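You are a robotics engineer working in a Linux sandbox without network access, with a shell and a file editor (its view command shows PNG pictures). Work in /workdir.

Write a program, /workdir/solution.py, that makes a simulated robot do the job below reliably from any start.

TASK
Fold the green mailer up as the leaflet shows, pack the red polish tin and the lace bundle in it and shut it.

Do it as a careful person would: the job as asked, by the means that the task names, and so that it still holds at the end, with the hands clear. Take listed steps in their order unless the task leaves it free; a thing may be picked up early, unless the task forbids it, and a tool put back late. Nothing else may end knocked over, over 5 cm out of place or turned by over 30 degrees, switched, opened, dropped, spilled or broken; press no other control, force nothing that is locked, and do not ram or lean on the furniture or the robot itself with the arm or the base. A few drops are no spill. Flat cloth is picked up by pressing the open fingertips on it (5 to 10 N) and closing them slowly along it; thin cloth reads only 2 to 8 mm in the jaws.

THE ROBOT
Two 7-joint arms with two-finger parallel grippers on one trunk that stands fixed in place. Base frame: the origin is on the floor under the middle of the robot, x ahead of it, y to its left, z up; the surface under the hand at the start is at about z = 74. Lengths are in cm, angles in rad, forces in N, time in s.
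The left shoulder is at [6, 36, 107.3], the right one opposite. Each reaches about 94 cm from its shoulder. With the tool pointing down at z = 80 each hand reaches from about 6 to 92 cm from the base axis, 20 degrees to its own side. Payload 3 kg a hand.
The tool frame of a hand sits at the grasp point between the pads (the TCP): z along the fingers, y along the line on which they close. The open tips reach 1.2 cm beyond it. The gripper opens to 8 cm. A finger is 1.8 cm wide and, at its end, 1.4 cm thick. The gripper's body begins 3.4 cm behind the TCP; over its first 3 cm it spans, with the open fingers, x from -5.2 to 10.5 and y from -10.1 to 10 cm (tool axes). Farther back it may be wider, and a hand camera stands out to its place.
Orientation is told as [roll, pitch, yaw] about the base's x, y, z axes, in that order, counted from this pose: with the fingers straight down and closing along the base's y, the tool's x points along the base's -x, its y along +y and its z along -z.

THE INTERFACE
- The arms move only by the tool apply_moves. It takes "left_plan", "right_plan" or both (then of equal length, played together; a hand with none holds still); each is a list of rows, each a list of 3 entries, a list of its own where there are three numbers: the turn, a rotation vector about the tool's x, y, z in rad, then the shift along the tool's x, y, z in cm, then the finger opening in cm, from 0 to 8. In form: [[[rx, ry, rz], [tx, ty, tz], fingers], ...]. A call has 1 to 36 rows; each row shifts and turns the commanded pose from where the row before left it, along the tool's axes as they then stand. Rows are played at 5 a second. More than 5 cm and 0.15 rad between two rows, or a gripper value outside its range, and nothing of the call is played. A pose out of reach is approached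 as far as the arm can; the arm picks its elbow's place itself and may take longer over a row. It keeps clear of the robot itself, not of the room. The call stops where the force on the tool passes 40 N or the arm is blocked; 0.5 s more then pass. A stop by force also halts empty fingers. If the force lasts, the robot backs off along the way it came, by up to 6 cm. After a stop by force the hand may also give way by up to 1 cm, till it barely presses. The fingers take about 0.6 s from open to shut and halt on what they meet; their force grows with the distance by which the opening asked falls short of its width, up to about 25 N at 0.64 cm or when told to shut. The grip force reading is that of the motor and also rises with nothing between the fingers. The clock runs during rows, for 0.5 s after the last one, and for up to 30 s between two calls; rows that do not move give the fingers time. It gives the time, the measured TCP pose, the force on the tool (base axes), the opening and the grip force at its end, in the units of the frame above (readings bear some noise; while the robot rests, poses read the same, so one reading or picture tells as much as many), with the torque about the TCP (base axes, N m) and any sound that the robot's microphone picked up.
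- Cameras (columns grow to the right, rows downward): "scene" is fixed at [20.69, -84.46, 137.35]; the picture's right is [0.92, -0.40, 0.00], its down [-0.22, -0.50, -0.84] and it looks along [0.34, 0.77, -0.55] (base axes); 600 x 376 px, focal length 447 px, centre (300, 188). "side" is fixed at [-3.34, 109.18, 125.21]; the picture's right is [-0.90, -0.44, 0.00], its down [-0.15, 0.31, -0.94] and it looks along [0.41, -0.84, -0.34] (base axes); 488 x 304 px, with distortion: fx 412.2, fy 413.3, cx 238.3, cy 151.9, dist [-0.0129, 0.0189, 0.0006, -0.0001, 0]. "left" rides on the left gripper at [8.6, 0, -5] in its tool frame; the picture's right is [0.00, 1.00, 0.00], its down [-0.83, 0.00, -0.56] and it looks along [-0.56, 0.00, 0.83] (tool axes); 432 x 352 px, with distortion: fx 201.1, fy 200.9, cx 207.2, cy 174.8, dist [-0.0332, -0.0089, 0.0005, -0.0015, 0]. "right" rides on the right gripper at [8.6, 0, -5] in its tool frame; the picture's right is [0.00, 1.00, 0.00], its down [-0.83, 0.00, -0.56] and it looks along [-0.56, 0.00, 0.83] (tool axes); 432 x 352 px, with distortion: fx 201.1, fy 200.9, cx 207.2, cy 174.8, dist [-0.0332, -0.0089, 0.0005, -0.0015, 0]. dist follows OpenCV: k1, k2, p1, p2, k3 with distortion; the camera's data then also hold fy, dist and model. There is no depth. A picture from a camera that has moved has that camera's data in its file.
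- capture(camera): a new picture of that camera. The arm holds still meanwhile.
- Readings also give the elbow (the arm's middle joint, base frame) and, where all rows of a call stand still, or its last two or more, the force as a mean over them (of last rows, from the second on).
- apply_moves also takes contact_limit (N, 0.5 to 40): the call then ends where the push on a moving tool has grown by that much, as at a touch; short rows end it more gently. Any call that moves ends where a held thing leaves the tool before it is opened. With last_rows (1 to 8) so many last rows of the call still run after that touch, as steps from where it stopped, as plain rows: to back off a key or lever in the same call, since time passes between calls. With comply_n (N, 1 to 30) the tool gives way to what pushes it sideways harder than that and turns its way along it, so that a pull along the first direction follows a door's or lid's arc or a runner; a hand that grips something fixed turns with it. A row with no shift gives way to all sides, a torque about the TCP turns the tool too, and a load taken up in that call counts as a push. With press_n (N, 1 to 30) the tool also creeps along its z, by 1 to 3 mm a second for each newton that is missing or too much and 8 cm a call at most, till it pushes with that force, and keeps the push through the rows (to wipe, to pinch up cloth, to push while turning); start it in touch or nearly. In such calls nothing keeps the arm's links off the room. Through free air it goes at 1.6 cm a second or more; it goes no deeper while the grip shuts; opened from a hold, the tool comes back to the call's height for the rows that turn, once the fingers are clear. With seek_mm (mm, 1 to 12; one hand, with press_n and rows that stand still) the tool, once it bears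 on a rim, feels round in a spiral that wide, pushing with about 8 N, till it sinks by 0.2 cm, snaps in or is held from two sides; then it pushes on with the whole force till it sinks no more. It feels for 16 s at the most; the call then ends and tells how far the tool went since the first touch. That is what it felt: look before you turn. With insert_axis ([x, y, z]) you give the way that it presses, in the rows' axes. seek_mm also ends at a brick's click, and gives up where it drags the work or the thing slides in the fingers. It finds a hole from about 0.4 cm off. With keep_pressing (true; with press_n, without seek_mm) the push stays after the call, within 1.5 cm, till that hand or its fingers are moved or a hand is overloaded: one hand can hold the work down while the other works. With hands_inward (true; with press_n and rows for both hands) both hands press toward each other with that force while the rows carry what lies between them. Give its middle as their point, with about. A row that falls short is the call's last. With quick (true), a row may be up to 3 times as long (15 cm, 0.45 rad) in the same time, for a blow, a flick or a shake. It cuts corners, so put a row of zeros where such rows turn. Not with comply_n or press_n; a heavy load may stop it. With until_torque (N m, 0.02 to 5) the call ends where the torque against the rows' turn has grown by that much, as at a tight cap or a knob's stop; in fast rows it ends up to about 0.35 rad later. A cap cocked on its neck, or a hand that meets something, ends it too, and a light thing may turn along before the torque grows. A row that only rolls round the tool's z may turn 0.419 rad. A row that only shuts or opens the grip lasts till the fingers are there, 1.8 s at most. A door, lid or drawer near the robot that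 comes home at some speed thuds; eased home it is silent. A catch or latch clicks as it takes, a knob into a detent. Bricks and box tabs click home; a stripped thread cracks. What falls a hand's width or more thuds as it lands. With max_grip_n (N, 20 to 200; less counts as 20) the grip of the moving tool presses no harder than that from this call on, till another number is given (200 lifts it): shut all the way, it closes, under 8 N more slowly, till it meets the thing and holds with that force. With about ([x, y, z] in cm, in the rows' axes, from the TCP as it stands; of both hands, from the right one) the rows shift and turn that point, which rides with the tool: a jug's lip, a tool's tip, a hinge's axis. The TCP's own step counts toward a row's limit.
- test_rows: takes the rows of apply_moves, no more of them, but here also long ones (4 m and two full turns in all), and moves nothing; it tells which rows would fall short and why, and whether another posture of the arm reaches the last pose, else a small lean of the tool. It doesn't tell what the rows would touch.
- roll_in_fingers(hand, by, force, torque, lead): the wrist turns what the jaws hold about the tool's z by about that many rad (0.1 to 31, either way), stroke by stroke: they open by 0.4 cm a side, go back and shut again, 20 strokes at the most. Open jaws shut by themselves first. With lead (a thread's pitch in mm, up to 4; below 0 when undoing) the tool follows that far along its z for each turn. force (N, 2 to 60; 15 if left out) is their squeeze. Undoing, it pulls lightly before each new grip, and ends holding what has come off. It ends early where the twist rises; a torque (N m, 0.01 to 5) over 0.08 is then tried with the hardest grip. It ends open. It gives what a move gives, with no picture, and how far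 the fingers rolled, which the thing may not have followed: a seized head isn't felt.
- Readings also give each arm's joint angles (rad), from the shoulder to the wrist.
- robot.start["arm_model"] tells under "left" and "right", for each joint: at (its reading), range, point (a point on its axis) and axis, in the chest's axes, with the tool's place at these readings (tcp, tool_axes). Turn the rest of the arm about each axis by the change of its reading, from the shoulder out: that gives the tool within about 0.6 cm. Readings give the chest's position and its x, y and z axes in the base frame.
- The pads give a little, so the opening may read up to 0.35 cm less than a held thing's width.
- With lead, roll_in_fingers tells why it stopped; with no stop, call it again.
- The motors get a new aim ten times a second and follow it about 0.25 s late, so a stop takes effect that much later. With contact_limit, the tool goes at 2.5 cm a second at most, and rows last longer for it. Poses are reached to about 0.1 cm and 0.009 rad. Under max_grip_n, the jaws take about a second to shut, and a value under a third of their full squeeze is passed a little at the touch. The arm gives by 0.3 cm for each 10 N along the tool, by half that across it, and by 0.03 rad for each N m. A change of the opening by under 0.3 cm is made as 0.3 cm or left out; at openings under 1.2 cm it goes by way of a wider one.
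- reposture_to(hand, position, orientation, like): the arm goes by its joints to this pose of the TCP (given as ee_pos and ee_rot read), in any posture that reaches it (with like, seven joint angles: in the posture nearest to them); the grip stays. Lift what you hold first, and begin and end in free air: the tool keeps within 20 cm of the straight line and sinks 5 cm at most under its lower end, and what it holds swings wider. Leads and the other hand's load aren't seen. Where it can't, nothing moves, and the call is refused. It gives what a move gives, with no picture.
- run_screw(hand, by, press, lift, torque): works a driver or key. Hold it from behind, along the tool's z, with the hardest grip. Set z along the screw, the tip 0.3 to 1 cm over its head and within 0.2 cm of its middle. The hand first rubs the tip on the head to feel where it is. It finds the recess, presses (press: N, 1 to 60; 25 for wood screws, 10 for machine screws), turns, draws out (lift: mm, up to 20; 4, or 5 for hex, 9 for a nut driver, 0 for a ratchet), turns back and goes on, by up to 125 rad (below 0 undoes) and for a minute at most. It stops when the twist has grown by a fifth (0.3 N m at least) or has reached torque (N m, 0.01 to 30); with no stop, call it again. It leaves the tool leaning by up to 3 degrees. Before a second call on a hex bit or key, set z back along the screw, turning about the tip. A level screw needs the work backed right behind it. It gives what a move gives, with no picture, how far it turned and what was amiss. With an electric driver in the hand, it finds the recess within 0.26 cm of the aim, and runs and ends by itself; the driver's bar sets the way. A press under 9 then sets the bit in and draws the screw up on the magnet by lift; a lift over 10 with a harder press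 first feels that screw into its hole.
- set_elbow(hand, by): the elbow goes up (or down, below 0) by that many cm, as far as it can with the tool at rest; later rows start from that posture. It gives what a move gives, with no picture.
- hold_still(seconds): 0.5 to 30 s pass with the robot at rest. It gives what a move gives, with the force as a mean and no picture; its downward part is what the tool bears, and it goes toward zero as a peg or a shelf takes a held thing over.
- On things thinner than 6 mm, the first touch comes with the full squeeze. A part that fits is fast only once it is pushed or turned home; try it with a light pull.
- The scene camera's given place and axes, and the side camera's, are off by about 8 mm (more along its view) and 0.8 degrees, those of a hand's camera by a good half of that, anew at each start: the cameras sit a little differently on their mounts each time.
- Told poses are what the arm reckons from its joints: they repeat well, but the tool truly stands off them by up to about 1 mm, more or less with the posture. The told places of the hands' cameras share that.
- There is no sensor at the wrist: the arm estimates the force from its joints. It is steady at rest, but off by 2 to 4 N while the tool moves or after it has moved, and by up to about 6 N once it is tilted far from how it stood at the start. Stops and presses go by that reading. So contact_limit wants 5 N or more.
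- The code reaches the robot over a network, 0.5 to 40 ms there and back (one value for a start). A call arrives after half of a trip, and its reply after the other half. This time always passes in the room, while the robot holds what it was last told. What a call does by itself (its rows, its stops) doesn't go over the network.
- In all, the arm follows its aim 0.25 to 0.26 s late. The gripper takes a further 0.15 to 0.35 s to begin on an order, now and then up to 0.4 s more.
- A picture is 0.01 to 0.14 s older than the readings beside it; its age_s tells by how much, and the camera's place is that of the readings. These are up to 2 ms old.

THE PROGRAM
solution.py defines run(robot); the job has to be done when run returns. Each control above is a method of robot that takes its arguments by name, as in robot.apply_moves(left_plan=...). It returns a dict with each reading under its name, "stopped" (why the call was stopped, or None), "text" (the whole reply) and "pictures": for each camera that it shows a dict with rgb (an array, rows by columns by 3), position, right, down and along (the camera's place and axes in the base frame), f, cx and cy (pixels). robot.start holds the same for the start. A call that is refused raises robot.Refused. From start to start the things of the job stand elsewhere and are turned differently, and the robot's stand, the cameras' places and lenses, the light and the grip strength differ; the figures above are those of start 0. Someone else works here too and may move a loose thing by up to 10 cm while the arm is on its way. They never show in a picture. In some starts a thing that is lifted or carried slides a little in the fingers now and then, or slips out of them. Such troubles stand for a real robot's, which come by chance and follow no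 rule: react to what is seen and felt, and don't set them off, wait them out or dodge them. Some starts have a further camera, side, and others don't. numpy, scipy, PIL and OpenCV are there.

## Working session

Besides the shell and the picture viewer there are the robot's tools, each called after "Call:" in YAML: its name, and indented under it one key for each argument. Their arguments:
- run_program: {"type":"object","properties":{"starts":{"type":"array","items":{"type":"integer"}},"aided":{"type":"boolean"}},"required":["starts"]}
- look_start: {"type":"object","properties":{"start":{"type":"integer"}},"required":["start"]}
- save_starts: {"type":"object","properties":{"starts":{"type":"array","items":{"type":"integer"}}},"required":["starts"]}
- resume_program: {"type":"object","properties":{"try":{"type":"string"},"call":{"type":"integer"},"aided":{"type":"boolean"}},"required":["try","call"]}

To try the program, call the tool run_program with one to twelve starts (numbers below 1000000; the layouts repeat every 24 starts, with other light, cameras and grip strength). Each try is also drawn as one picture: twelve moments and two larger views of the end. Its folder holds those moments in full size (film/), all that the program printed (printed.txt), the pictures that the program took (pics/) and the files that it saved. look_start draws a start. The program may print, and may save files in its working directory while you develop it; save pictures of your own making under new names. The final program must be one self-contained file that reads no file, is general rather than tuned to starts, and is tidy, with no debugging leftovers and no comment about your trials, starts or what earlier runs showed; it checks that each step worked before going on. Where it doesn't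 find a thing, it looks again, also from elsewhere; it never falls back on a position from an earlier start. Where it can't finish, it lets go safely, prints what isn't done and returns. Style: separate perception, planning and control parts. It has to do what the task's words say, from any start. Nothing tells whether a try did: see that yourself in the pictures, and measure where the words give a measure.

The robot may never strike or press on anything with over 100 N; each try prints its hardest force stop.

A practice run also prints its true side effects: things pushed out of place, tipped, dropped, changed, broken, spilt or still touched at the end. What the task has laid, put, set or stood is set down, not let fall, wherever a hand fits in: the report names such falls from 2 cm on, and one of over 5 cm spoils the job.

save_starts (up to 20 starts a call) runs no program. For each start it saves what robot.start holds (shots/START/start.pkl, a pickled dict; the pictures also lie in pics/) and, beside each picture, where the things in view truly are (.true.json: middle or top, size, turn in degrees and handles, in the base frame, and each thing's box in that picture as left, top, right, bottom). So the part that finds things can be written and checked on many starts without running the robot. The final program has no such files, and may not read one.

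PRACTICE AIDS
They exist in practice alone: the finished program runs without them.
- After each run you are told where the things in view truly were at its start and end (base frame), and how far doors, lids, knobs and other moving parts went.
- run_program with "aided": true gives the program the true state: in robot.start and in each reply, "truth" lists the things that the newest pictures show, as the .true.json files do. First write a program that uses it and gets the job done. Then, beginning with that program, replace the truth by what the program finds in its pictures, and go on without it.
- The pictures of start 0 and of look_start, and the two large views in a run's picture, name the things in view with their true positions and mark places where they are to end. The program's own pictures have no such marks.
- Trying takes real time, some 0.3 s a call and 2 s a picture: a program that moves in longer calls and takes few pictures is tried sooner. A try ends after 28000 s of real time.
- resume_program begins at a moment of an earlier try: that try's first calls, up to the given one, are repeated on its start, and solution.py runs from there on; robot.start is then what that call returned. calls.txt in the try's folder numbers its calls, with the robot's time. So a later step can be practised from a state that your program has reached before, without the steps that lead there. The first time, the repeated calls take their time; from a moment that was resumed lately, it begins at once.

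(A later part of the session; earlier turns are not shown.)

```bash
cd /workdir && cat src/b_model.py src/c_site.py src/f_place.py src/g_hands.py
```

```text
# ========================================================================= the mailer's shape

CARD = 0.3                                          # thickness; the creases lie in its middle
AXIS = CARD / 2.0
FRONT_EDGE, BASE_X, LID_X, FLAP_X, FLAP_EDGE = 11.9, 5.65, 11.95, 22.92, 28.5
WING_Y, EAR_Y, BASE_Y, TOP_Y, INNER_Y, SIDE_EDGE = 8.72, 9.49, 9.83, 16.12, 16.8, 22.8
RIM = LID_X - BASE_X + AXIS                         # height of the lid's crease on the folded box
LID = FLAP_X - LID_X
FRONT, BACK, TOP, FLAP = "front wall", "back wall", "lid", "tuck flap"
FRONT_EAR, BACK_EAR, OUTER, RIDGE, INNER, WING = (
    {1: "left " + name, -1: "right " + name}
    for name in ("front ear", "back ear", "outer wall", "wall top", "inner wall", "lid wing"))


def rectangle(x0, x1, y0, y1):
    return [(x0, y0), (x1, y0), (x1, y1), (x0, y1)]


def blank_panels():
    """name: (parent, a point on the crease, heading away from it, convex outline), parents first."""
    flap = [(FLAP_X, 8.25), (26.6, 8.25), (27.8, 7.8), (FLAP_EDGE + 0.05, 6.6)]
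    ear = [(0.3, 0.0), (0.3, 4.8), (0.7, 5.2), (4.5, 5.2), (5.85, 2.7), (6.05, 0.0)]
    wing = [(12.1, WING_Y), (12.65, 10.3), (13.7, 11.6), (15.2, 12.9), (17.0, 14.05), (20.35, 14.05), (22.2, WING_Y)]
    inner = [(-5.35, INNER_Y), (5.35, INNER_Y), (5.02, SIDE_EDGE + 0.15), (-5.02, SIDE_EDGE + 0.15)]
    panels = {
        "base": (None, (0.0, 0.0), 0, rectangle(-BASE_X, BASE_X, -BASE_Y, BASE_Y)),
        FRONT: ("base", (-BASE_X, 0.0), 180, rectangle(-FRONT_EDGE, -BASE_X, -EAR_Y, EAR_Y)),
        BACK: ("base", (BASE_X, 0.0), 0, rectangle(BASE_X, LID_X, -EAR_Y, EAR_Y)),
        TOP: (BACK, (LID_X, 0.0), 0, rectangle(LID_X, FLAP_X, -WING_Y, WING_Y)),
        FLAP: (TOP, (FLAP_X, 0.0), 0, flap + [(x, -y) for x, y in flap[::-1]])}
    for side in (1, -1):
        for name, parent, crease, outline in (
                (FRONT_EAR, FRONT, EAR_Y, [(-BASE_X - x, EAR_Y + y) for x, y in ear]),
                (BACK_EAR, BACK, EAR_Y, [(BASE_X + x, EAR_Y + y) for x, y in ear]),
                (OUTER, "base", BASE_Y, rectangle(-5.7, 5.7, BASE_Y, TOP_Y)),
                (RIDGE, OUTER[side], TOP_Y, rectangle(-5.35, 5.35, TOP_Y, INNER_Y)),
                (INNER, RIDGE[side], INNER_Y, inner),
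                (WING, TOP, WING_Y, wing)):
            panels[name[side]] = (parent, (0.0, side * crease), 90 * side, [(x, side * y) for x, y in outline])
    return panels


PANELS = blank_panels()


def panel_faces(angles):
    """name: the corners of the panel's inner and outer face in the mailer's frame, folded by these angles."""
    moves, faces = {None: (np.eye(3), np.zeros(3))}, {}
    for name, (parent, crease, heading, outline) in PANELS.items():
        rot, shift = moves[parent]
        turn, pivot = lean(heading, -angles.get(name, 0.0)), np.array([*crease, AXIS])
        moves[name] = rot @ turn, shift + rot @ (pivot - turn @ pivot)
        corners = np.array([[(x, y, z) for x, y in outline] for z in (CARD, 0.0)])
        faces[name] = corners @ moves[name][0].T + moves[name][1]
    return faces


class Site:
    """The table's top (least and greatest x and y) and the frame at the foot of the leaflet's face."""

    LEAFLET_HALF, LEAFLET_DEPTH, LEAFLET_HEIGHT, LEAFLET_LEAN = 21.0, 19.3, 26.5, 27.0

    def __init__(self, low, high, leaflet):
        self.low, self.high, self.leaflet = np.array(low, float), np.array(high, float), leaflet

    @classmethod
    def leaflet_corners(cls, leaflet):
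        """The corners of the leaflet's face, then those of its stand."""
        half, high = cls.LEAFLET_HALF, cls.LEAFLET_HEIGHT
        back = high * sin(cls.LEAFLET_LEAN) / cos(cls.LEAFLET_LEAN)
        return leaflet.world([(0, -half, 0), (0, half, 0), (back, half, high), (back, -half, high),
                              (cls.LEAFLET_DEPTH, -half, 0), (cls.LEAFLET_DEPTH, half, 0)])

    def inset(self, point):
        """How far a point lies inside the table's edges."""
        return float(min(*(point[:2] - self.low), *(self.high - point[:2])))

    def leaflet_gap(self, points):
        """How near the nearest of some points comes to the leaflet."""
        x, y, z = self.leaflet.local(points).T
        gaps = np.array([z * sin(self.LEAFLET_LEAN) - x * cos(self.LEAFLET_LEAN), x - self.LEAFLET_DEPTH,
                         np.abs(y) - self.LEAFLET_HALF, z - self.LEAFLET_HEIGHT])
        return float((np.linalg.norm(np.maximum(gaps, 0.0), axis=0) + np.minimum(gaps.max(axis=0), 0.0)).min())


# =========================================================================== planning: places

def aimed(target, camera, tilt, distance):
    """A hand pose whose camera sees a point over the fingers; tilt makes it look more steeply down."""
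    rot = lean(camera, -tilt) @ down(camera)
    return Pose(target - rot @ (CAMERA + distance * np.array([-sin(24), 0.0, cos(24)])), rot, 8.0)


def viewing(box, hand, ahead=0.0):
    """The pose from which a hand's camera usually overlooks the mailer."""
    camera = 180.0 - 65.0 * SIDE_OF[hand]
    return Pose(box.world((ahead, 0.0, 0.0)) + 12.0 * toward(camera), down(camera), 8.0).over(OVERHEAD)


def overviews(hand):
    """Views over the table: first those that between the two hands show most of it."""
    return [aimed(np.array([x, y * SIDE_OF[hand], TABLE]), 180.0, 28.0, distance)
            for x, y, distance in ((48, 22, 50), (63, 20, 50), (45, 44, 42), (50, 0, 42), (62, 40, 42))]


def calibration_views(box, hand):
    """Views of the flat blank from several sides and distances."""
    return [aimed(box.world((5.0, 0.0, 0.0)), 180.0 - turn * SIDE_OF[hand], tilt, distance) for turn, tilt, distance in (
        (-10, 22, 42), (25, 15, 23), (55, 0, 34), (80, 10, 23), (115, 15, 38), (150, 25, 25), (-20, 10, 24))]


def stroke_work(box):
    """The paths (hand, poses) of a stage of the job, for a mailer at this place."""
    back, handle = BackFold(box), HandleFold(box, -1)
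    return [(LEFT, [back.start] + back.stroke), (RIGHT, [handle.start, handle.grip]), (LEFT, [handle.holder])]


def front_work(box):
    front, grip = FrontFold(box), HandleFold(box, -1).grip
    return [(RIGHT, [grip] + front.retreat(front.tilt(grip, front.TILT))), (LEFT, [front.catch] + front.lower + front.fold)]


def back_work(box):
    back = BackFold(box)
    return [(LEFT, back.path(18)), (RIGHT, [back.holder]),
            (RIGHT, [front_grip(box, RIGHT, deg) for deg in (55, 90)]), (LEFT, [FrontFold(box).at(90)])]


def side_work(box, side):
    hand, holder = HAND_ON[side], HAND_ON[-side]
    return [(hand, ear_sweep(box, side, True)[0]), (hand, SideFold(box, side).path()),
            (hand, back_ear_hook(box, side)[0]), (hand, ear_sweep(box, side, False)[0]),
            (holder, [front_grip(box, holder)])]


def packing_work(box):
    grips = {(name, side): grasp(name, box.shifted(-9.0, 26.0 * side, 180), 0, OFFSET[name])
             for name, side in ((LACE, -1), (TIN, 1))}
    return [(HAND_ON[side], packing_way(box, name, side, grip, OFFSET[name])) for (name, side), grip in grips.items()]


def closing_work(box):
    return [(LEFT, sum(lid_tuck(box), [])),
            (LEFT, [flap_grip(box, 0, 0).backed(6.0)] + [flap_grip(box, 0, deg) for deg in (0, 55, 110)])
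            ] + [(hand, path) for hand, side in SIDE_OF.items()
                 for path in ([side_grip(box, hand)], sum(wing_fold(box, side), []))]


# stage: its work, the place that suits the arms best, and the angles that the mailer has by then
STANDING = {FRONT: 90, BACK: 90}
HALF_DONE = {**STANDING, OUTER[1]: 90, RIDGE[1]: 90, INNER[1]: 90, FRONT_EAR[1]: 90, BACK_EAR[1]: 90}
OPEN_BOX = {**HALF_DONE, OUTER[-1]: 90, RIDGE[-1]: 90, INNER[-1]: 90, FRONT_EAR[-1]: 90, BACK_EAR[-1]: 90}
STAGES = {
    "stroke": (stroke_work, Frame(46, 10, 32), {}),
    "front": (front_work, Frame(46, 10, 32), {}),
    "back": (back_work, Frame(46, 10, 32), {}),
    1: (lambda box: side_work(box, 1), Frame(53, 8, 2), STANDING),
    -1: (lambda box: side_work(box, -1), Frame(53, 8, 2), HALF_DONE),
    "packing": (packing_work, Frame(53, 8, 2), OPEN_BOX),
    "closing": (closing_work, Frame(53, 8, 2), OPEN_BOX)}


def footprint(box, angles):
    """Points along the edges of the mailer's panels."""
    corners = [faces[1] for faces in panel_faces(angles).values()]
    return box.world(np.vstack([c + share * (np.roll(c, 1, 0) - c) for c in corners for share in (0, 0.33, 0.67)]))


def surroundings(box):
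    """Points of the table around the folded box, where a hand has no room to pick a thing up."""
    return box.world([(x, y, 0.0) for x in range(-12, 21, 4) for y in range(-20, 21, 4)])


def grasp(name, place, turn, offset, tilt=0.0):
    """The open fingers astride a loose thing, offset along it toward the camera and leaning away from that."""
    return place.pose(offset * toward(turn) + (0.0, 0.0, 0.55 + sin(tilt)), lean(turn, -tilt) @ down(turn),
                      8.0 if name == TIN else 6.0)


def parking_way(spot, grip):
    """Toward the robot first, which is away from the leaflet."""
    x, y, _ = spot - grip.p
    return [grip.shifted(shift) for shift in ((0, 0, CARRIED), (min(x + 5.0, 0.0), 0, CARRIED), (x, y, CARRIED), (x, y, 0))]


def packing_way(box, name, side, grip, offset):
    """Low round the lid's wing, over the rim from the front, and down into one half of the box.

    The hand's body has to stay over the rim and off the lid; so the lace bundle goes in aslant, held near its end.
    """
    slot = box.shifted(-1.2, 3.4 * side, 180) if name == TIN else box.shifted(0.25, 3.2 * side, 180 - 29 * side)
    put = grasp(name, slot, 0.0, offset).raised(1.65)
    x, y, z = box.local(grip.raised(CARRIED).p)
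    if abs(y) > 14.0:
        low = [Pose(box.world((x, np.sign(y) * max(abs(y), 26.0), z)), grip.rot, 0.0)] * int(x > -9.0) + [
            Pose(box.world((-9.0, np.sign(y) * 26.0, z)), put.rot, 0.0)]
    else:
        low = [Pose(box.world((min(x, -19.0), y, z)), put.rot, 0.0)]
    return [grip.raised(CARRIED)] + low + [
        low[-1].raised(8.0 - CARRIED), put.raised(6.4).shifted(box.rot @ (-4.0, 0.0, 0.0)), put.raised(5.6), put]


class Planner:
    """Chooses where on the table the work is done, so that the arms reach it and keep off the leaflet."""

    GOOD = 0.25     # ease of the arms at which the search ends

    def __init__(self, arms, site):
        self.arms, self.site = arms, site

    def ease(self, work, needed=0.0):
        """The worst ease of the arms over some work, less near the leaflet; below 0 where it cannot be done."""
        paths = [self.arms[hand].way_up(path[0])[::-1] + path for hand, path in work]
        hulls = [pose.hull() for path in paths for pose in dense(path[0], path, 5.0, 20.0)]
        worst = 0.125 * (self.site.leaflet_gap(np.vstack(hulls)) - 1.0)
        for hand, path in work:
            if worst < needed:
                break
            worst = min(worst, self.arms[hand].posture_for(path)[0])
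        return worst

    def place(self, stage, here):
        """Where to do a stage: here if that will do, or else near the place that suits the arms."""
        work, best_place, angles = STAGES[stage]
        grid = itertools.product(range(-6, 13, 3), range(-12, 19, 3), range(-20, 21, 5))
        places = [Frame(*best_place.origin[:2] + (x, y), best_place.heading + turn) for x, y, turn in grid]
        places.sort(key=lambda p: p.distance(best_place, 25.0) + 1.5 * max(0.0, 12.0 - self.site.inset(p.origin)))
        best = (0.0, None)
        for place in [here] * (here.distance(best_place, 25.0) < 12.0) + places:
            if self.site.inset(place.origin) > 7.0 and self.site.leaflet_gap(footprint(place, angles)) > 3.0:
                ease = self.ease(work(place), best[0])
                if ease > best[0]:
                    best = (ease, place)
                if ease > self.GOOD:
                    break
        require(best[1], "there is no room on the table for the work")
        return best[1]

    def route(self, box, goal, angles):
        """The frames by which the mailer gets to a goal without brushing the leaflet."""
        needed = min(2.5, self.site.leaflet_gap(footprint(box, angles)) - 0.3)
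        aside = [Frame(goal.origin[0], goal.origin[1] + y, heading)
                 for y in (0.0, 8.0, 16.0) for heading in (box.heading, box.blend(goal, 0.5).heading)]
        for stops in [[goal]] + [[stop, goal] for stop in aside] + [[a, b, goal] for a, b in zip(aside[::2], aside[1::2])]:
            frames = [a.blend(b, share) for a, b in zip([box] + stops, stops) for share in np.linspace(0.1, 1.0, 10)]
            if all(self.site.leaflet_gap(footprint(frame, angles)) > needed for frame in frames):
                return frames
        raise Failure("the mailer cannot be brought past the leaflet")

    def handle(self, box, route, shunned):
        """The hand and the way (side and camera headings) to take the flat blank, and how far along a route it gets."""
        options = []
        for way in itertools.product((RIGHT, LEFT), (-1, 1), (180, 0), (-90, 90)):
            hand, fold = way[0], HandleFold(box, *way[1:])
            if SIDE_OF[hand] * (fold.grip.p[1] - fold.holder.p[1]) < -4.0 or self.site.inset(fold.start.p) < -3.0:
                continue
            path = [fold.start, fold.grip]
            ease = self.ease([(OTHER[hand], [fold.holder]), (hand, path)])
            for count in range(len(route), 0, -3) if ease > 0.0 else ():
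                drag = path + [box.carried(fold.grip, frame) for frame in route[:count]]
                drag_ease = min(ease, self.ease([(hand, drag)]))
                if drag_ease > 0.05:
                    usual = way[:3] == (RIGHT, -1, 180)
                    merit = count / len(route) + min(drag_ease, 0.25) + 0.3 * usual + 0.1 * (way[3] < 0)
                    options.append((merit - 0.25 * shunned.count(way), way, count))
                    break
            if options and options[-1][0] > 1.55:
                break
        require(options, "neither hand can take the blank")
        return max(options)[1:]

    def busy_points(self, box, places, angles):
        """Points low over the table that the mailer and the hands pass from now until the box is packed."""
        points = [footprint(box, angles)]
        if angles[BACK] < 60:
            points += [HandleFold(box, side, camera).grip.hull() for side in (1, -1) for camera in (0, 180)]
        for stage, place in places.items():
            angles = {**angles, **STAGES[stage][2]}
            points += [footprint(frame, angles) for frame in self.route(box, place, angles)]
            points += [pose.hull() for _, path in STAGES[stage][0](place) for pose in path]
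            box = place
        points = np.vstack(points + [surroundings(box)])
        return points[points[:, 2] < TABLE + 4.5, :2]

    def transfer(self, name, place, way, packing):
        """How easily a loose thing can be taken along a way, by which hand and with which grasp."""
        hands = [hand for hand in OTHER if SIDE_OF[hand] * place.origin[1] > -12.0]
        hands.sort(key=lambda hand: -SIDE_OF[hand] * place.origin[1])
        turns = (0, 180) if name == LACE else (0, 45, -45, 90, -90, 180)
        best = (0.0, None, None)
        for tilt, hand, turn in itertools.product((0,) if packing else (0, 22), hands, turns):
            style = (turn, OFFSET[name] * packing, tilt)
            grip = grasp(name, place, *style)
            ease = self.ease([(hand, [grip.raised(9.0), grip] + way(hand, grip))], best[0])
            if ease > best[0]:
                best = (ease, hand, style)
            if ease > self.GOOD:
                break
        return best

    def parking(self, name, place, busy, box):
        """The nearest place for a loose thing that is clear of some points, and from which it can be packed."""
        spots = np.array(list(itertools.product(range(28, 75, 3), range(-57, 61, 3), (TABLE,))))
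        spots = [spot for spot in spots[np.argsort(np.linalg.norm(spots - place.origin, axis=1))]
                 if self.site.inset(spot) > 8.0 and self.site.leaflet_gap(spot[None]) > 13.0
                 and np.linalg.norm(busy - spot[:2], axis=1).min() > RADIUS[name] + 5.0
                 and all(np.linalg.norm((spot - arm.shoulder)[:2]) > 30.0 for arm in self.arms.values())]
        best = (0.0, None)
        for spot in spots[:12] + spots[12:60:4]:
            ease = self.transfer(name, Frame(*spot[:2], place.heading), lambda hand, grip: packing_way(
                box, name, SIDE_OF[hand], grip, OFFSET[name]), True)[0]
            if ease > best[0]:
                ease = min(ease, self.transfer(name, place, lambda hand, grip: parking_way(spot, grip), False)[0])
                best = max(best, (ease, spot), key=lambda option: option[0])
            if best[0] > self.GOOD:
                break
        require(best[0] > 0.0, f"there is no free place for the {name}")
        return best[1]

# ============================================================================= control: hands

class Hands:
    """Moves the two hands through poses in the base frame."""

    STIFFNESS = 28.0    # N for each cm that a hand is sent into what it touches

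    def __init__(self, robot):
        self.robot, self.state = robot, robot.start
        self.arm = {hand: Kinematics(robot.start, hand) for hand in OTHER}
        self.aim = {hand: self.measured(hand) for hand in OTHER}
        self.rest_force = {hand: np.zeros(3) for hand in OTHER}
        self.bearing = {hand: 0.0 for hand in OTHER}
        self.clicked = False

    def measured(self, hand):
        rot = Rotation.from_euler("xyz", self.state[hand + "_ee_rot"]).as_matrix() @ TOOL_DOWN
        return Pose(self.state[hand + "_ee_pos"], rot, np.clip(self.opening(hand), 0.0, 8.0))

    def opening(self, hand):
        return self.state[hand + "_opening"]

    def joints(self, hand):
        return np.array(self.state[hand + "_joint angles"])

    def force(self, hand):
        return np.array(self.state[hand + "_ft_force"]) - self.rest_force[hand]

    def tare(self, hand):
        self.rest_force[hand] = np.array(self.state[hand + "_ft_force"])

    def row(self, hand, pose):
        here, self.aim[hand] = self.aim[hand], pose
        return [rotvec(here.rot.T @ pose.rot).tolist(), (here.rot.T @ (pose.p - here.p)).tolist(), pose.opening]

    def play(self, hand, path, step=3.0, turn=7.0, despite_loss=True, **options):
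        """Plays a pose or a list of poses. Tells why it stopped early, if it did."""
        poses, other, jolts = dense(self.aim[hand], path if isinstance(path, list) else [path], step, turn), OTHER[hand], 0
        while poses:
            size = int(np.ceil(len(poses) / np.ceil(len(poses) / 36)))
            rows = [self.row(hand, pose) for pose in poses[:size]]
            self.state = self.robot.apply_moves(**{hand + "_plan": rows}, **options)
            self.clicked |= "click" in self.state["text"]
            why = self.state["stopped"] or next((key for key in self.state if "out of reach" in key), None)
            if why:
                size = min(size, int(re.search(r"row (\d+)|$", why).group(1) or size))
                self.aim[hand] = self.measured(hand).opened(poses[size - 1].opening)
                if f"({other} hand)" in why:            # the work has slipped under the hand that holds it down
                    self.aim[other], jolts = self.measured(other).opened(self.aim[other].opening), jolts + 1
                    if jolts > 2 or not self.bearing[other]:
                        return why
                    self.press(other, 0.7 * self.bearing[other])
                elif not (despite_loss and "held thing left" in why):      # a panel may well spring off the pads
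                    return why
                poses = poses[:size] + dense(self.aim[hand], poses[size - 1:], step, turn)
            poses = poses[size:]
        return None

    def move(self, hand, path, step=3.0, turn=7.0, **options):
        """Like play, but a stop is a failure."""
        why = self.play(hand, path, step, turn, **options)
        require(not why, f"the {hand} hand was stopped: {why}")

    def set_fingers(self, hand, opening, **options):
        self.move(hand, [self.aim[hand].opened(opening)] * 4, **options)

    def pinch(self, hand, pose, what):
        """Shuts the fingers at this pose and checks that they hold card."""
        self.move(hand, [pose.opened(1.5)] * 3 + [pose] * 4, 1.0)
        self.check_hold(hand, what)

    def check_hold(self, hand, what):
        require(0.15 < self.opening(hand) < 1.25, f"the {hand} hand does not hold the {what}")

    def press(self, hand, newtons, travel=1.2):
        """Sends the hand down (or up) until it bears on the work with this force."""
        floor, self.bearing[hand] = self.aim[hand].p[2] - travel, newtons
        for _ in range(8):
            missing, room = newtons - self.force(hand)[2], self.aim[hand].p[2] - floor
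            if abs(missing) < 2.5 or room < 0.05:
                break
            self.move(hand, self.aim[hand].raised(-min(room, np.clip(missing / self.STIFFNESS, -0.6, 0.6))), 0.15)

    def bear_down(self, hand, pose, newtons, until_click=False):
        """Presses straight down from a pose, steering against the arm's sideways give."""
        outward = toward(bearing(pose.p - self.arm[hand].shoulder))
        for _ in range(14):
            force, here, aim = self.force(hand)[2], self.measured(hand), self.aim[hand]
            if force > newtons - 2.0 or (until_click and self.clicked):
                break
            sink = min(0.18, (newtons - force) / self.STIFFNESS + 0.03)
            shift = (pose.p - here.p) * (1, 1, 0) - (0, 0, sink) - 0.35 * sink * (force > 3.0) * outward
            if self.play(hand, Pose(aim.p + shift, pose.rot @ here.rot.T @ aim.rot, aim.opening), 0.15):
                break

    def rise(self, hand):
        """Up until the whole hand is overhead, as far as the arm reaches."""
        self.bearing[hand] = 0.0
        if self.aim[hand].hull()[:, 2].min() < OVERHEAD - 0.3:
            self.play(hand, self.arm[hand].way_up(self.aim[hand]), 4.5)

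    def park(self, hand):
        """Takes a hand up and out to its own side."""
        self.rise(hand)
        self.play(hand, self.arm[hand].parked(self.aim[hand]), 4.5)

    def fly(self, hand, path):
        """Goes overhead to over the first pose of a path, in a posture that suits the whole path."""
        arm = self.arm[hand]
        descent = arm.way_up(path[0])[::-1]
        self.rise(hand)
        way = [pose.over(OVERHEAD) for pose in dense(self.aim[hand], descent[:1], 8.0, 20.0)]
        direct, _ = arm.follow(self.joints(hand), way + dense(descent[0], descent + path, 8.0, 20.0))
        if direct < 0.45:
            score, posture = arm.posture_for(path)
            require(max(score, direct) >= 0.0, f"the {hand} hand cannot reach its work")
            if score > direct + 0.1 or direct < 0.0:
                self.park(hand)
                self.reposture(hand, arm.parked(path[0]), posture)
                way = []
        self.move(hand, way + descent, 4.5, 8.0)

    def reposture(self, hand, pose, posture):
        angles = Rotation.from_matrix(pose.rot @ TOOL_DOWN.T).as_euler("xyz")
        try:
            self.state = self.robot.reposture_to(hand=hand, position=pose.p.tolist(),
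                                                 orientation=angles.tolist(), like=posture.tolist())
        except self.robot.Refused as refusal:
            raise Failure(f"the {hand} arm cannot change its posture: {refusal}") from None
        self.aim[hand] = self.measured(hand).opened(self.aim[hand].opening)
```

```bash
cd /workdir && cat src/e_fold.py
```

```text
# ============================================================================ planning: folds

class Section:
    """A plane across a crease, in which the fingers close. Its points are (out, up).

    At roll 0 the fingers point against up; roll tips the tool outward, pitch toward its camera.
    """

    def __init__(self, box, origin, out, up, camera):
        self.box, self.origin, self.out, self.up = box, np.array(origin, float), np.array(out), np.array(up)
        self.axis = np.cross(self.up, self.out)
        x = self.axis * np.sign(self.axis @ camera)
        self.rot = np.c_[x, np.cross(x, self.up), -self.up]
        self.outer = np.sign(self.rot[:, 1] @ self.out)

    @classmethod
    def level(cls, box, heading, offset, along, camera):
        """Across a crease on the table that lies at offset toward heading; along goes to the left."""
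        return cls(box, yaw(heading) @ (offset, along, 0.0), toward(heading), (0, 0, 1), toward(camera))

    def far(self, point, roll, opening=8.0, reach=TIP, pitch=0.0):
        """The outer pad, at reach along the finger, on the point."""
        rot = spin(self.axis, roll) @ self.rot @ spin((0, 1, 0), -pitch)
        return self.box.pose(self.origin + point[0] * self.out + point[1] * self.up, rot, opening,
                             (0.0, self.outer * opening / 2.0, reach))

    def near(self, point, roll, opening, pitch=0.0):
        """The end of the inner pad on the point."""
        return self.far(polar(point, opening, -roll), roll, opening, TIP, pitch)

    def span(self, near, far, pitch=0.0):
        """The end of each pad on its point."""
        gap = (far[0] - near[0], near[1] - far[1])
        return self.far(far, bearing(gap), np.hypot(*gap), TIP, pitch)

    def pinch(self, point, deg, opening=0.0, pitch=0.0):
        """The TCP on a point of a panel that stands at this angle."""
        return self.far(point, 90.0 - deg, 0.0, 0.0, pitch).opened(opening)

    def felt(self, pose, opening):
        """The point at which the outer pad of a hand pose ends."""
        offset = self.box.local(pose.p + pose.rot @ (0.0, self.outer * opening / 2.0, TIP)) - self.origin
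        return offset @ self.out, offset @ self.up


def arc(radius, deg):
    """A point of a panel that is folded up about a crease on the table."""
    return polar((0.0, AXIS), radius, deg)


def skin(radius, deg, crease=(0.0, 0.0), gap=0.0):
    """A point on the outer face of a panel that is folded inward from upright."""
    return polar(polar(crease, radius, 90.0 + deg), AXIS + gap, deg)


def resting_on(box, point, camera, opening, leaning):
    """The open finger tips on a flat panel, the tool leaning toward a heading."""
    rot = lean(leaning, 15.0) @ down(camera)
    return box.pose((*point, CARD + 0.88 * sin(15.0)), rot, opening)


class HandleFold:
    """Lifts an inner wall off the table by the friction of a pad on its edge; it then serves as a handle."""

    EDGE, ROLL = SIDE_EDGE - INNER_Y, 2.6

    def __init__(self, box, side, camera=180, holder_camera=-90):
        self.cut = cut = Section.level(box, 90 * side, INNER_Y, 0.0, camera)
        self.holder = resting_on(box, (0.0, -side * (3.0 if holder_camera < 0 else 6.0)),
                                 holder_camera * side, 5.6, -90 * side)
        self.start = self.at(0.9, 1.0)
        self.rise = [self.at(-0.18 - up * up / 22.0, up, 3.0 * up) for up in (0.5, 1.0, 1.5, 2.0, 2.5, 3.0)]
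        self.rise.append(cut.far((4.6, 3.8), 20))
        self.hook = [cut.far(point, 25) for point in ((7.5, 6.0), (7.5, 0.75), (5.45, 0.75), *(
            arc(5.45, deg) for deg in (16, 26, 36)))]
        self.close = [cut.far((3.8, 4.5), 28), cut.far(arc(5.7, 55), 35)
                      ] + [cut.far(arc(4.6, 55), 35, opening, 0.0) for opening in (8, 6.5, 5, 3.5, 2)]
        self.grip = cut.pinch(polar((0.0, 0.75), 4.3, 55), 55)

    def at(self, beyond, up, roll=0.0):
        """The outer pad this far beyond the edge."""
        return self.cut.far((self.EDGE + beyond, up), self.ROLL + roll)


class BackFold:
    """Folds the back wall by the lid, which the left hand takes from behind."""

    LEVER, PRESS = FLAP_EDGE - BASE_X, 5.7      # from the back crease to the flap's end and to where it is pressed

    def __init__(self, box):
        self.box, self.cut = box, Section.level(box, 0, BASE_X, -1.5, 90)
        hook = [self.cut.far(arc(self.LEVER - 0.1, deg), 25, 8.0, -0.3) for deg in range(5, 66, 6)]
        self.start = self.cut.far((self.LEVER + 2.0, 2.1), 25, 8.0, -0.3)
        self.stroke = hook + [self.cut.far(arc(self.LEVER - 1.5, deg), 90 - deg) for deg in (71, 77, 83, 89)]
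        self.unhook = self.stroke[:4:-1] + [self.cut.far(arc(self.LEVER + 2.0, 28), 25, 8.0, -0.3)]
        self.holder = resting_on(box, (0.0, -18.6), -90, 7.0, -90)

    def tilt(self, grip):
        return self.box.tilted(grip, 0, -FRONT_EDGE, 5.5)

    def push(self, radius, deg):
        """The shut fingers on the outside of the back wall and the lid."""
        point = polar(arc(radius, deg), AXIS, deg - 90.0)
        return self.cut.far(point, np.clip(160.0 - deg, 0.0, 28.0), -2.0 * FINGER).opened(0.0)

    def swing(self, begin):
        return [self.push(self.LEVER - 1.3 - min(deg, 90) / 180.0, deg) for deg in (*np.arange(begin, 130, 6), 132)]

    def slide(self):
        return [self.push(radius, 132) for radius in (self.LEVER - 1.8, 17.0, 12.0, 8.0, self.PRESS)]

    def path(self, begin):
        return [self.push(self.LEVER + 2.0, begin)] + self.swing(begin) + self.slide() + [self.push(self.PRESS, 175)]

    def angle_felt(self, pose):
        out, up = self.cut.felt(pose, -2.0 * FINGER)
        return bearing((out, up - AXIS)) % 360.0 + 1.7


class FrontFold:
    """Takes the front wall while the blank is tilted about the back crease, and folds it up."""

    TILT = 36

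    def __init__(self, box):
        self.box, self.cut = box, Section.level(box, 180, BASE_X, -5.5, 90)
        self.catch = self.at(14, self.TILT)
        self.lower = [self.at(14 + 1.25 * (self.TILT - tilt), tilt) for tilt in range(self.TILT - 6, -1, -6)]
        self.fold = [self.at(deg) for deg in (68, 76, 84, 92, 100, 108, 115)]

    def at(self, deg, tilt=0.0):
        return self.tilt(self.cut.pinch(arc(4.35, deg), deg), tilt)

    def tilt(self, pose, deg):
        return self.box.tilted(pose, 180, -BASE_X, deg)

    def retreat(self, grip):
        """The way by which the right hand leaves the tilted handle."""
        free = grip.opened(5.0)
        return [free] * 3 + [free.backed(3.5), free.backed(3.5).shifted(self.box.rot @ (-1.5, -7.0, 5.0))]


def front_grip(box, hand, deg=90.0):
    """A pinch on the front wall near the hand's own end of it."""
    side = SIDE_OF[hand]
    return Section.level(box, 180, BASE_X, -7.0 * side, 90 * side).pinch(arc(4.35, deg), deg, pitch=12.0)


def side_grip(box, hand):
    """A pinch on the finished side wall, leaning away from the lid."""
    return box.pose((-3.6, EAR_Y * SIDE_OF[hand], 5.2), lean(180, 25) @ down(180), 0.0, (0.0, 0.0, 0.0))


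def lid_nudge(box, side):
    """The open fingers astride the top of the upright lid, by the X of the far pad. The back wall follows the lid."""
    cut = Section.level(box, 0, 0.0, 4.0 * side, 90 * side)
    return lambda x: cut.far((x, 21.0), 0.0)


def back_ear_hook(box, side, ear=-25.0):
    """The first fold of a back ear from this angle, with the hand leaning clear of the lid and its wing."""
    path, behind = [], max(8.7, 7.5 - 5.2 * sin(ear))
    for x, y, z, opening, tilt in ((behind, 18.0, 7.2, 8, 9), (behind, 13.2, 3.8, 8, 9), (6.0, 13.1, 3.8, 8, 4),
                                   (3.6, 12.6, 3.8, 6, 0), (2.3, 11.0, 3.8, 4, 0), (2.0, 9.5, 3.8, 3, 0)):
        rot = lean(180, tilt) @ lean(90 * side, 56) @ down(-90 * side)
        path.append(box.pose((x, side * y, z), rot, opening, pad(rot, opening, 0)))
    return path, [path[-1].backed(8.0).raised(2.0)]


def ear_sweep(box, side, back):
    """One finger sweeps an ear far into the box, so that it springs back to square. The way in and out."""
    rot, end = lean(180, 33 if back else 0) @ down(180), 1 if back else -1

    def finger(x, y):
        opening = np.clip(20.0 - 2.0 * y, 0.0, 8.0)
        return box.pose((end * x, side * y, 3.8 if back else 3.3), rot, opening,
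                        pad(rot, opening + FINGER, -90 * side))

    way = [(2.4, 15.5)] if back else [(8.8, 13.3), (5.5, 13.6), (3.4, 12.8), (2.5, 11.0)]
    path = [finger(*point) for point in way + [(2.45, 10.0), (2.5, 7.6), (3.5, 6.3)]]
    return [path[0].backed(6.0)] + path, [path[-2], path[-3], finger(2.4, 12.0), finger(2.4, 12.0).backed(6.0)]


class SideFold:
    """Raises an outer wall, rolls the inner wall over the ears and presses its tabs home."""

    WALL, RIDGE_WIDTH, GRIP = TOP_Y - BASE_Y, INNER_Y - TOP_Y, 5.1

    def __init__(self, box, side):
        self.cut = cut = Section.level(box, 90 * side, BASE_Y, side, 180)
        self.hook = [cut.far((15.0, 1.6), 38), cut.far((11.0, 1.6), 38)]
        tip = polar((6.9, 0.7), self.GRIP - TIP, 53)
        self.close = [cut.far((10.2, 2.5), 37, 6.5)] + [cut.far(tip, 35, opening) for opening in (4.5, 3.0, 1.5)]
        self.grip = self.pinch(0.0, 55, 3)
        self.crease = [self.pinch(0.0, 64, 2), self.pinch(0.2, 73, 1)
                       ] + [self.pinch(1.0, deg, 0, 17) for deg in (82, 90, 98, 106)]
        self.lift = [self.pinch(0.2, deg, wall, ridge) for wall, deg, ridge in (
            (0, 92, 15), (0, 80, 12), (15, 82, 8), (30, 86, 6), (45, 91, 5), (60, 97, 4), (75, 104, 4), (87, 112, 4))]
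        held = polar(arc(self.WALL + self.RIDGE_WIDTH, 87), self.GRIP - 0.2 - TIP, 112)
        self.bend = [cut.far(held, -22, opening) for opening in (1.5, 3.0, 5.0)] + [
            cut.far(self.face(deg, radius, ridge), roll, 5.0)
            for deg, radius, ridge, roll in ((25, 3.0, 8, 5), (48, 2.8, 12, 22), (66, 2.8, 17, 35))]
        self.swap = [cut.far(self.face(66, 2.8, 17), 35, opening) for opening in (4, 3, 2, 1, 0, 0, 0)]
        touch = self.face(73, 2.0, 19)
        self.level = [cut.near(self.face(70, 2.4, 18), 20, 0.0), cut.near(touch, 5, 0.0)]
        self.straddle = [cut.near(touch, 5, opening) for opening in (2, 4, 6, 7.5, 7.5, 7.5)
                         ] + [cut.span(touch, point) for point in ((4.9, 4.0), (3.9, 4.0), (2.8, 4.6), (1.6, 5.15), (0.7, 5.25))]
        self.roll = [cut.span(self.face(deg, radius, ridge), (out, up)) for deg, radius, ridge, out, up in (
            (90, 2.8, 22, 0.4, 5.3), (110, 3.3, 24, 0.3, 5.0), (130, 3.8, 26, 0.25, 4.5),
            (145, 4.2, 30, 0.2, 3.5), (158, 4.3, 40, 0.2, 2.95), (168, 4.1, 50, 0.2, 2.85))]
        self.clamp = cut.near((-0.8, 2.6), 0, 0.92)

    def pinch(self, deeper, deg, wall, ridge=20):
        """A pinch on the inner wall as it points at deg."""
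        crease = polar(arc(self.WALL, wall), self.RIDGE_WIDTH, wall + ridge)
        return self.cut.pinch(polar(crease, self.GRIP - deeper, deg), deg)

    def face(self, deg, radius, ridge):
        """A point on the outside of the inner wall, rolled by deg over the upright outer wall."""
        return skin(radius, deg, polar(arc(self.WALL, 90), self.RIDGE_WIDTH, 90 + ridge))

    def resume(self, wall, folded):
        """The shut fingers push a wall that stands at an angle, and is already folded, to where the roll begins."""
        ridge = folded / 3.0
        points = [(skin(2.6, deg + folded - 90, polar(arc(self.WALL, deg), self.RIDGE_WIDTH, deg + ridge)), deg + folded)
                  for deg in np.linspace(wall, 88.0, 6) if deg + folded < 150]
        path = [self.cut.far(point, np.clip(140 - deg, 30, 40), -2.0 * FINGER).opened(0.0) for point, deg in points]
        path.append(self.level[0])
        return [path[0].shifted(self.cut.box.rot @ (3.0 * self.cut.out + self.cut.up))] + path

    def path(self):
        return self.hook + self.close + self.crease + self.lift + self.bend + self.level + self.straddle + self.roll


def flap_grip(box, lid, deg):
    """The left hand's pinch on the end of the tuck flap, from the side."""
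    cut = Section(box, (BASE_X, 7.4, RIM), (1, 0, 0), (0, 0, 1), (0, -1, 0))
    return cut.pinch(polar(polar((0, 0), LID, 90 + lid), 4.4, 90 + lid + deg), 90 + lid + deg, pitch=-76.0)


def wing_fold(box, side):
    """Pushes a wing in from behind, straddles wing and lid, and squeezes the wing flat on the lid."""
    cut, pitch = Section(box, (BASE_X, WING_Y * side, 12.6), (1, 0, 0), (0, side, 0), (0, 0, 1)), 15.0
    push = [cut.near((3.0, 4.0), 40, 0.0, pitch)] + [
        cut.near(skin(radius, deg, (-give, 0.0)), roll, 0.0, pitch) for deg, radius, give, roll in (
            (0, 4.0, 0.0, 40), (20, 3.8, 0.3, 40), (40, 3.4, 0.5, 35), (60, 2.8, 0.4, 22), (78, 2.3, 0.2, 8))]
    touch = skin(2.3, 80)
    straddle = [cut.near(touch, 6, min(opening, 5.0), pitch) for opening in np.arange(0.5, 6.1, 0.5)
                ] + [cut.span(touch, (2.0, -1.0), pitch), cut.span(skin(2.5, 88), (0.9, -1.4), pitch)]
    squeeze = [cut.span(skin(radius, deg), (0.2, up), pitch) for deg, radius, up in (
        (100, 2.7, -1.6), (115, 2.9, -2.0), (130, 3.1, -2.5), (145, 3.2, -2.9), (160, 3.2, -3.1))
    ] + [cut.far((AXIS, -3.2), 0, opening, TIP, pitch) for opening in (0.9, 0.5)]
    return push, straddle, squeeze


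def lid_tuck(box):
    """One finger steers the flap behind the front wall while the other brings the lid down."""
    cut = Section(box, (BASE_X, 0.0, RIM), (1, 0, 0), (0, 0, 1), (0, 1, 0))
    steer = [cut.span(skin(on_flap, lid + flap, polar((0, 0), LID, 90 + lid)), skin(LID - on_lid, lid, gap=gap))
             for lid, flap, on_flap, on_lid, gap in (
                 (0, 48, 4.0, -0.3, 1.0), (0, 56, 4.0, 0.0, 1.0), (8, 70, 4.1, 1.3, 0.7), (16, 82, 4.2, 3.0, 0.4),
                 (26, 91, 4.2, 4.8, 0.2), (38, 99, 4.2, 6.0, 0.0), (48, 107, 4.2, 6.0, 0.0),
                 (56, 114, 4.2, 6.0, 0.0), (62, 114, 4.1, 6.0, 0.0), (68, 107, 3.6, 6.0, 0.0))]
    lower = [cut.far(skin(5.0, 68), -10, opening) for opening in (7.0, 7.5, 8.0, 8.0)
             ] + [cut.far(skin(5.0, lid), roll) for lid, roll in ((72, -8), (77, -5), (82, -2), (87, 0), (90, 0))]
    return [steer[0].backed(4.0)] + steer, lower
```

```bash
cd /workdir && sed -n 1,330p src/h_job.py
```

```text
# =============================================================================== control: the job

class Job:
    """The steps of the job. Each takes hold as it needs to, so that it can be tried again."""

    TRIES = 4

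    def __init__(self, robot):
        self.hands = Hands(robot)
        self.eyes = Eyes(robot)
        self.planner, self.places = None, {}
        self.holding = {LEFT: None, RIGHT: None}
        self.handle_ways = []
        self.packed, self.trail = [], []

    @property
    def box(self):
        return self.eyes.box

    def angle(self, name):
        return self.eyes.angles[name]

    def steps(self):
        """(what it achieves, how to do it, whether it is done)"""
        steps = [
            ("find the things", self.survey, lambda: self.planner),
            ("break the back crease", self.stroke_back_wall, lambda: self.angle(BACK) > 15),
            ("raise the front wall", self.raise_front_wall, lambda: self.angle(FRONT) > 35),
            ("raise the back wall", self.raise_back_wall, lambda: self.angle(BACK) > 78)]
        for side in (1, -1):
            steps += [(f"fold the {HAND_ON[side]} ears in", lambda s=side: self.fold_ears(s),
                       lambda s=side: min(self.angle(FRONT_EAR[s]), self.angle(BACK_EAR[s])) > 60),
                      (f"lock the {HAND_ON[side]} wall", lambda s=side: self.fold_side(s),
                       lambda s=side: self.angle(OUTER[s]) > 83 and self.angle(RIDGE[s]) + self.angle(INNER[s]) > 165)]
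        steps += [(f"pack the {name}", lambda n=name: self.pack(n), lambda n=name: n in self.packed)
                  for name in (LACE, TIN)]
        steps += [("fold the tuck flap", self.fold_flap, lambda: self.angle(FLAP) > 35)]
        steps += [(f"fold the {HAND_ON[side]} wing", lambda s=side: self.fold_wing(s),
                   lambda s=side: self.angle(WING[s]) > 86) for side in (1, -1)]
        return steps + [("shut the lid", self.shut_lid, lambda: self.angle(TOP) > 85)]

    def run(self):
        steps = self.steps()
        for i, (goal, action, done) in enumerate(steps):
            if not self.achieve(goal, action, done):
                print("Not done:", ", ".join(step[0] for step in steps[i:]))
                break
        else:
            print("The mailer is folded, packed and shut.")
        self.let_go()

    def achieve(self, goal, action, done):
        for _ in range(self.TRIES):
            try:
                action()
                if done():
                    return True
                print(f"Trying to {goal}: it did not hold.")
            except Failure as failure:
                print(f"Trying to {goal}: {failure}.")
                self.let_go()
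        return False

    # ------------------------------------------------------------------------- looking and holding

    def shoot(self, hand):
        return self.eyes.shoot(hand, self.hands.opening(hand))

    def view(self, hand, pose):
        self.hands.fly(hand, [pose])
        self.hands.move(hand, pose, 4.5)
        return self.shoot(hand)

    def views(self, hand, poses):
        """Pictures from those of some poses that the hand can get to."""
        for pose in poses:
            try:
                yield self.view(hand, pose)
            except Failure:
                self.hands.park(hand)

    def measure(self, *doubtful):
        self.eyes.track([self.shoot(hand) for hand in OTHER], doubtful)

    def look(self, hand, *doubtful):
        """Measures the mailer with a free hand at its usual place of view."""
        self.hands.fly(hand, [viewing(self.box, hand, 6.0 if self.angle(BACK) < 60 else 0.0)])
        self.measure(*doubtful)

    def survey(self):
        eyes, close = self.eyes, []
        self.let_go()
        wide = [picture for hand in OTHER for picture in self.views(hand, overviews(hand)[1::-1])]
        eyes.find_site(wide)
        eyes.find_mailer(wide)
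        planner = Planner(self.hands.arm, eyes.site)
        for hand in OTHER:
            self.hands.park(OTHER[hand])
            poses = [pose for pose in calibration_views(self.box, hand) if planner.ease([(hand, [pose])]) > 0.1]
            close += itertools.islice(self.views(hand, poses), 5)
        require(eyes.calibrate(close + wide), "the views of the blank do not agree")
        eyes.find_site(wide)
        for name in (TIN, LACE):
            if not eyes.find(name, wide + close):
                self.search(name)
        planner, place, self.places = Planner(self.hands.arm, eyes.site), self.box, {}
        for stage in STAGES:
            place = self.places[stage] = planner.place(stage, place)
        self.planner = planner

    def release(self, hand):
        """Opens a hand a little, draws it back and parks it."""
        if self.holding[hand] in WIDTH:
            self.put_back(hand)
        hands, self.holding[hand] = self.hands, None
        if hands.aim[hand].hull()[:, 2].min() < OVERHEAD - 3.0:
            pose = hands.aim[hand].opened(max(3.0, min(8.0, hands.opening(hand) + 0.7)))
            hands.play(hand, [pose] * 3 + [pose.backed(4.5)], 1.0)
        hands.park(hand)

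    def let_go(self):
        for hand in sorted(OTHER, key=lambda hand: self.holding[hand] is not None):
            self.release(hand)

    def bear_on(self, hand, pose, newtons):
        """Holds the flat blank down with the finger tips."""
        self.hands.move(hand, pose.raised(0.8), 1.0)
        self.hands.tare(hand)
        self.hands.move(hand, pose, 0.2)
        self.hands.press(hand, newtons)
        self.holding[hand] = "base"

    def drag(self, hand, frames):
        """Slides the mailer through some frames by what the hand holds of it."""
        box, grip = self.box, self.hands.aim[hand]
        if frames and box.distance(frames[-1]) > 2.0:
            path = [box.carried(grip.raised(0.4), frame) for frame in [box] + frames]
            self.hands.move(hand, path + [box.carried(grip, frames[-1])], 1.5, 4.0)
            self.eyes.box = frames[-1]
            self.hands.check_hold(hand, "mailer")

    def drag_to(self, hand, stage):
        self.drag(hand, self.planner.route(self.box, self.places[stage], self.eyes.angles))

    # --------------------------------------------------------------------------- front and back walls

    def hold_handle(self, stage):
        """Has the right hand hold the blank by its right inner wall, at the place for a stage."""
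        for _ in range(7):
            if self.holding[RIGHT] == "handle":
                return self.drag_to(RIGHT, stage)
            self.let_go()
            self.look(LEFT if self.box.origin[1] > 0 else RIGHT, INNER[1], INNER[-1])
            self.make_room(stage)
            route = self.planner.route(self.box, self.places[stage], self.eyes.angles)
            way, count = self.planner.handle(self.box, route, self.handle_ways)
            self.handle_ways.append(way)
            self.take_handle(*way)
            self.handle_ways.remove(way)
            self.drag(way[0], route[:count])
            self.holding[way[0]] = "handle" if way[:3] == (RIGHT, -1, 180) and count == len(route) else "blank"
        raise Failure("the blank did not get to its place")

    def take_handle(self, hand, side, *cameras):
        hands, holder = self.hands, OTHER[hand]
        fold = HandleFold(self.box, side, *cameras)
        hands.park(hand)
        hands.fly(holder, [fold.holder])
        hands.fly(hand, [fold.start, fold.grip])
        hands.move(hand, fold.start.raised(12.0))
        for _ in range(3):
            hands.move(holder, fold.holder.raised(2.5))
            seen = self.box
            self.measure()
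            require(self.box.distance(seen) < 3.0, "the blank has been moved")
            fold = HandleFold(self.box, side, *cameras)
            if self.box.distance(seen) < 0.5:
                break
        self.bear_on(holder, fold.holder, 14.0)
        self.measure()
        fold = HandleFold(self.box, side, *cameras)
        if panel_faces(self.eyes.angles)[INNER[side]][1, :, 2].max() < 1.3:
            self.lift_edge(hand, fold)
        else:
            hands.move(hand, fold.hook[0])
            hands.move(hand, fold.hook[1:], 0.6)
        hands.move(hand, fold.close, 0.7)
        hands.pinch(hand, fold.grip, INNER[side])
        self.holding[hand] = "blank"
        self.eyes.expect({OUTER[side]: 5, RIDGE[side]: 18, INNER[side]: 30})
        hands.move(holder, hands.aim[holder].backed(5.0))
        self.release(holder)

    def lift_edge(self, hand, fold):
        """The first stroke finds the edge and leaves it ajar; the second gets the pad under it."""
        hands = self.hands
        hands.move(hand, fold.start, 1.5)
        hands.tare(hand)
        hands.move(hand, [fold.at(0.9, 0.3), fold.at(0.9, -0.2), fold.at(0.9, -0.2)], 0.15)
        floor = fold.cut.felt(hands.measured(hand), 8.0)[1] - 0.08
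        hands.move(hand, [fold.at(0.9, floor), fold.at(-0.4, floor)], 0.2)
        hands.move(hand, [fold.at(-0.45, 0.6), fold.at(-0.6, 1.5)], 0.4)
        edge = fold.cut.felt(hands.measured(hand), 8.0)[0] - fold.EDGE
        hands.move(hand, [fold.at(edge + 0.8, 1.5), fold.at(edge + 0.8, floor)], 0.5)
        hands.press(OTHER[hand], 20.0)
        hands.move(hand, fold.at(edge - 0.18, floor), 0.2)
        hands.move(hand, [pose.shifted(edge * fold.cut.box.rot @ fold.cut.out) for pose in fold.rise], 0.5)

    def stroke_back_wall(self):
        """Tilts the blank so that a pad gets under the tuck flap, and swings lid and back wall up once."""
        hands = self.hands
        self.hold_handle("stroke")
        self.look(LEFT)
        fold, grip = BackFold(self.box), hands.aim[RIGHT]
        hands.fly(LEFT, [fold.start] + fold.stroke)
        hands.move(LEFT, [fold.start.raised(3.0), fold.start], 2.5)
        hands.tare(RIGHT)
        hands.move(RIGHT, fold.tilt(grip), 0.7, 2.0)
        hands.move(LEFT, fold.stroke[0], 0.7)
        hands.move(RIGHT, grip, 0.4, 1.5)
        hands.press(RIGHT, 15.0, 2.0)
        hands.move(LEFT, fold.stroke[1:], 1.5)
        hands.move(LEFT, fold.unhook, 2.0)
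        hands.move(RIGHT, grip)
        hands.bearing[RIGHT] = 0.0
        self.eyes.expect({BACK: 33})
        self.look(LEFT, BACK)

    def raise_front_wall(self):
        hands = self.hands
        self.hold_handle("front")
        self.look(LEFT)
        fold, grip = FrontFold(self.box), hands.aim[RIGHT]
        ready = fold.catch.opened(5.0)
        hands.fly(LEFT, [ready.backed(6.0), fold.catch] + fold.lower + fold.fold)
        hands.move(RIGHT, [fold.tilt(grip, deg) for deg in range(6, fold.TILT + 1, 6)], 1.0, 3.0)
        hands.move(LEFT, ready.backed(6.0))
        hands.move(LEFT, ready, 1.0)
        try:
            hands.pinch(LEFT, fold.catch, FRONT)
        except Failure:
            self.release(LEFT)
            hands.move(RIGHT, [fold.tilt(grip, deg) for deg in range(fold.TILT, -1, -6)], 1.0, 3.0)
            raise
        hands.move(RIGHT, fold.retreat(hands.aim[RIGHT]), 2.0)
        self.holding = {LEFT: FRONT, RIGHT: None}
        hands.move(LEFT, fold.lower, 1.0)
        hands.move(LEFT, fold.fold + fold.fold[-2::-1] + [fold.at(60)])
        self.eyes.expect({FRONT: 57, OUTER[-1]: 2, RIDGE[-1]: 11, INNER[-1]: 23})
        self.drag_to(LEFT, "back")
        free = hands.aim[LEFT].opened(4.0)
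        hands.move(LEFT, [free] * 3 + [free.backed(5.0)])
        self.holding[LEFT] = None
        self.look(LEFT, FRONT)

    def raise_back_wall(self):
        """Presses the back wall far over, so that it springs back to upright."""
        hands = self.hands
        self.look(LEFT, BACK)
        holder = BackFold(self.box).holder
        hands.fly(RIGHT, [holder])
        hands.move(RIGHT, holder.raised(5.0))
        self.bear_on(RIGHT, holder, 16.0)
        self.eyes.expect({OUTER[-1]: 0, RIDGE[-1]: 0, INNER[-1]: 0})
        self.measure()
        fold = BackFold(self.box)
        begin = self.angle(BACK) + 0.7 * self.angle(TOP) - 13.0
        path, swing, slide = fold.path(begin), fold.swing(begin), fold.slide()
        hands.fly(LEFT, path)
        hands.move(LEFT, path[0])
        hands.tare(LEFT)
        self.eyes.expect({BACK: 90})
        hands.move(LEFT, swing, 2.0)
        hands.move(LEFT, slide, 1.2)
        for deg in (*range(144, 160, 5), *range(162, 185, 2)):
            if hands.play(LEFT, fold.push(fold.PRESS, deg), 0.25) or np.linalg.norm(hands.force(LEFT)) > 34.0:
                break
            if fold.angle_felt(hands.measured(LEFT)) > 160.0:
                break
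        hands.move(LEFT, [fold.push(fold.PRESS, back) for back in range(deg - 8, 132, -8)] + slide[-1:], 0.7)
        hands.move(LEFT, slide[::-1] + [fold.push(fold.LEVER - 1.8, deg) for deg in range(126, 66, -6)]
                   + [fold.push(fold.LEVER + 3.0, 70)])
        hands.move(RIGHT, hands.aim[RIGHT].backed(8.0), 2.0)
        self.release(RIGHT)
        self.eyes.expect({BACK_EAR[1]: -25, BACK_EAR[-1]: -25, RIDGE[-1]: 6, INNER[-1]: 8})
        self.look(LEFT, BACK)

    # ------------------------------------------------------------------------------------ side walls

    def hold_front(self, hand, stage):
        """Has a hand hold the front wall upright, at the place for a stage."""
        hands = self.hands
        if self.holding[hand] != FRONT:
            self.let_go()
            self.look(hand, FRONT)
            self.make_room(stage)
            deg = min(self.angle(FRONT), 90.0)
            grip = front_grip(self.box, hand, deg)
            upright = [front_grip(self.box, hand, at) for at in np.linspace(deg, 90.0, 5)]
            hands.fly(hand, [grip.opened(4.0).backed(5.0)] + upright
                      + [front_grip(self.places[stage], hand)])
            hands.move(hand, grip.opened(4.0).backed(5.0))
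            hands.move(hand, grip.opened(4.0), 1.0)
            hands.pinch(hand, grip, FRONT)
            self.holding[hand] = FRONT
            hands.move(hand, upright)
            self.eyes.expect({FRONT: 90})
        self.drag_to(hand, stage)

    def fold_ears(self, side):
        hands, hand = self.hands, HAND_ON[side]
        self.hold_front(OTHER[hand], side)
        self.look(hand)
        if self.angle(BACK_EAR[side]) < 40:
            self.sweep(hand, *back_ear_hook(self.box, side, self.angle(BACK_EAR[side])))
            self.eyes.expect({BACK_EAR[side]: 55})
        self.sweep(hand, *ear_sweep(self.box, side, False))
        self.sweep(hand, *ear_sweep(self.box, side, True))
        self.eyes.expect({FRONT_EAR[side]: 82, BACK_EAR[side]: 80})
        self.look(hand, BACK, FRONT_EAR[side], BACK_EAR[side])

    def sweep(self, hand, way_in, way_out):
        self.hands.fly(hand, way_in)
        self.hands.move(hand, way_in[0])
        self.hands.move(hand, way_in[1], 1.5)
        self.hands.move(hand, way_in[2:], 0.8)
        self.hands.move(hand, way_out, 1.2)

    def right_back_wall(self, hand):
        """The side walls lock only with the back wall upright, and pass the lid only if it doesn't lean forward."""
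```

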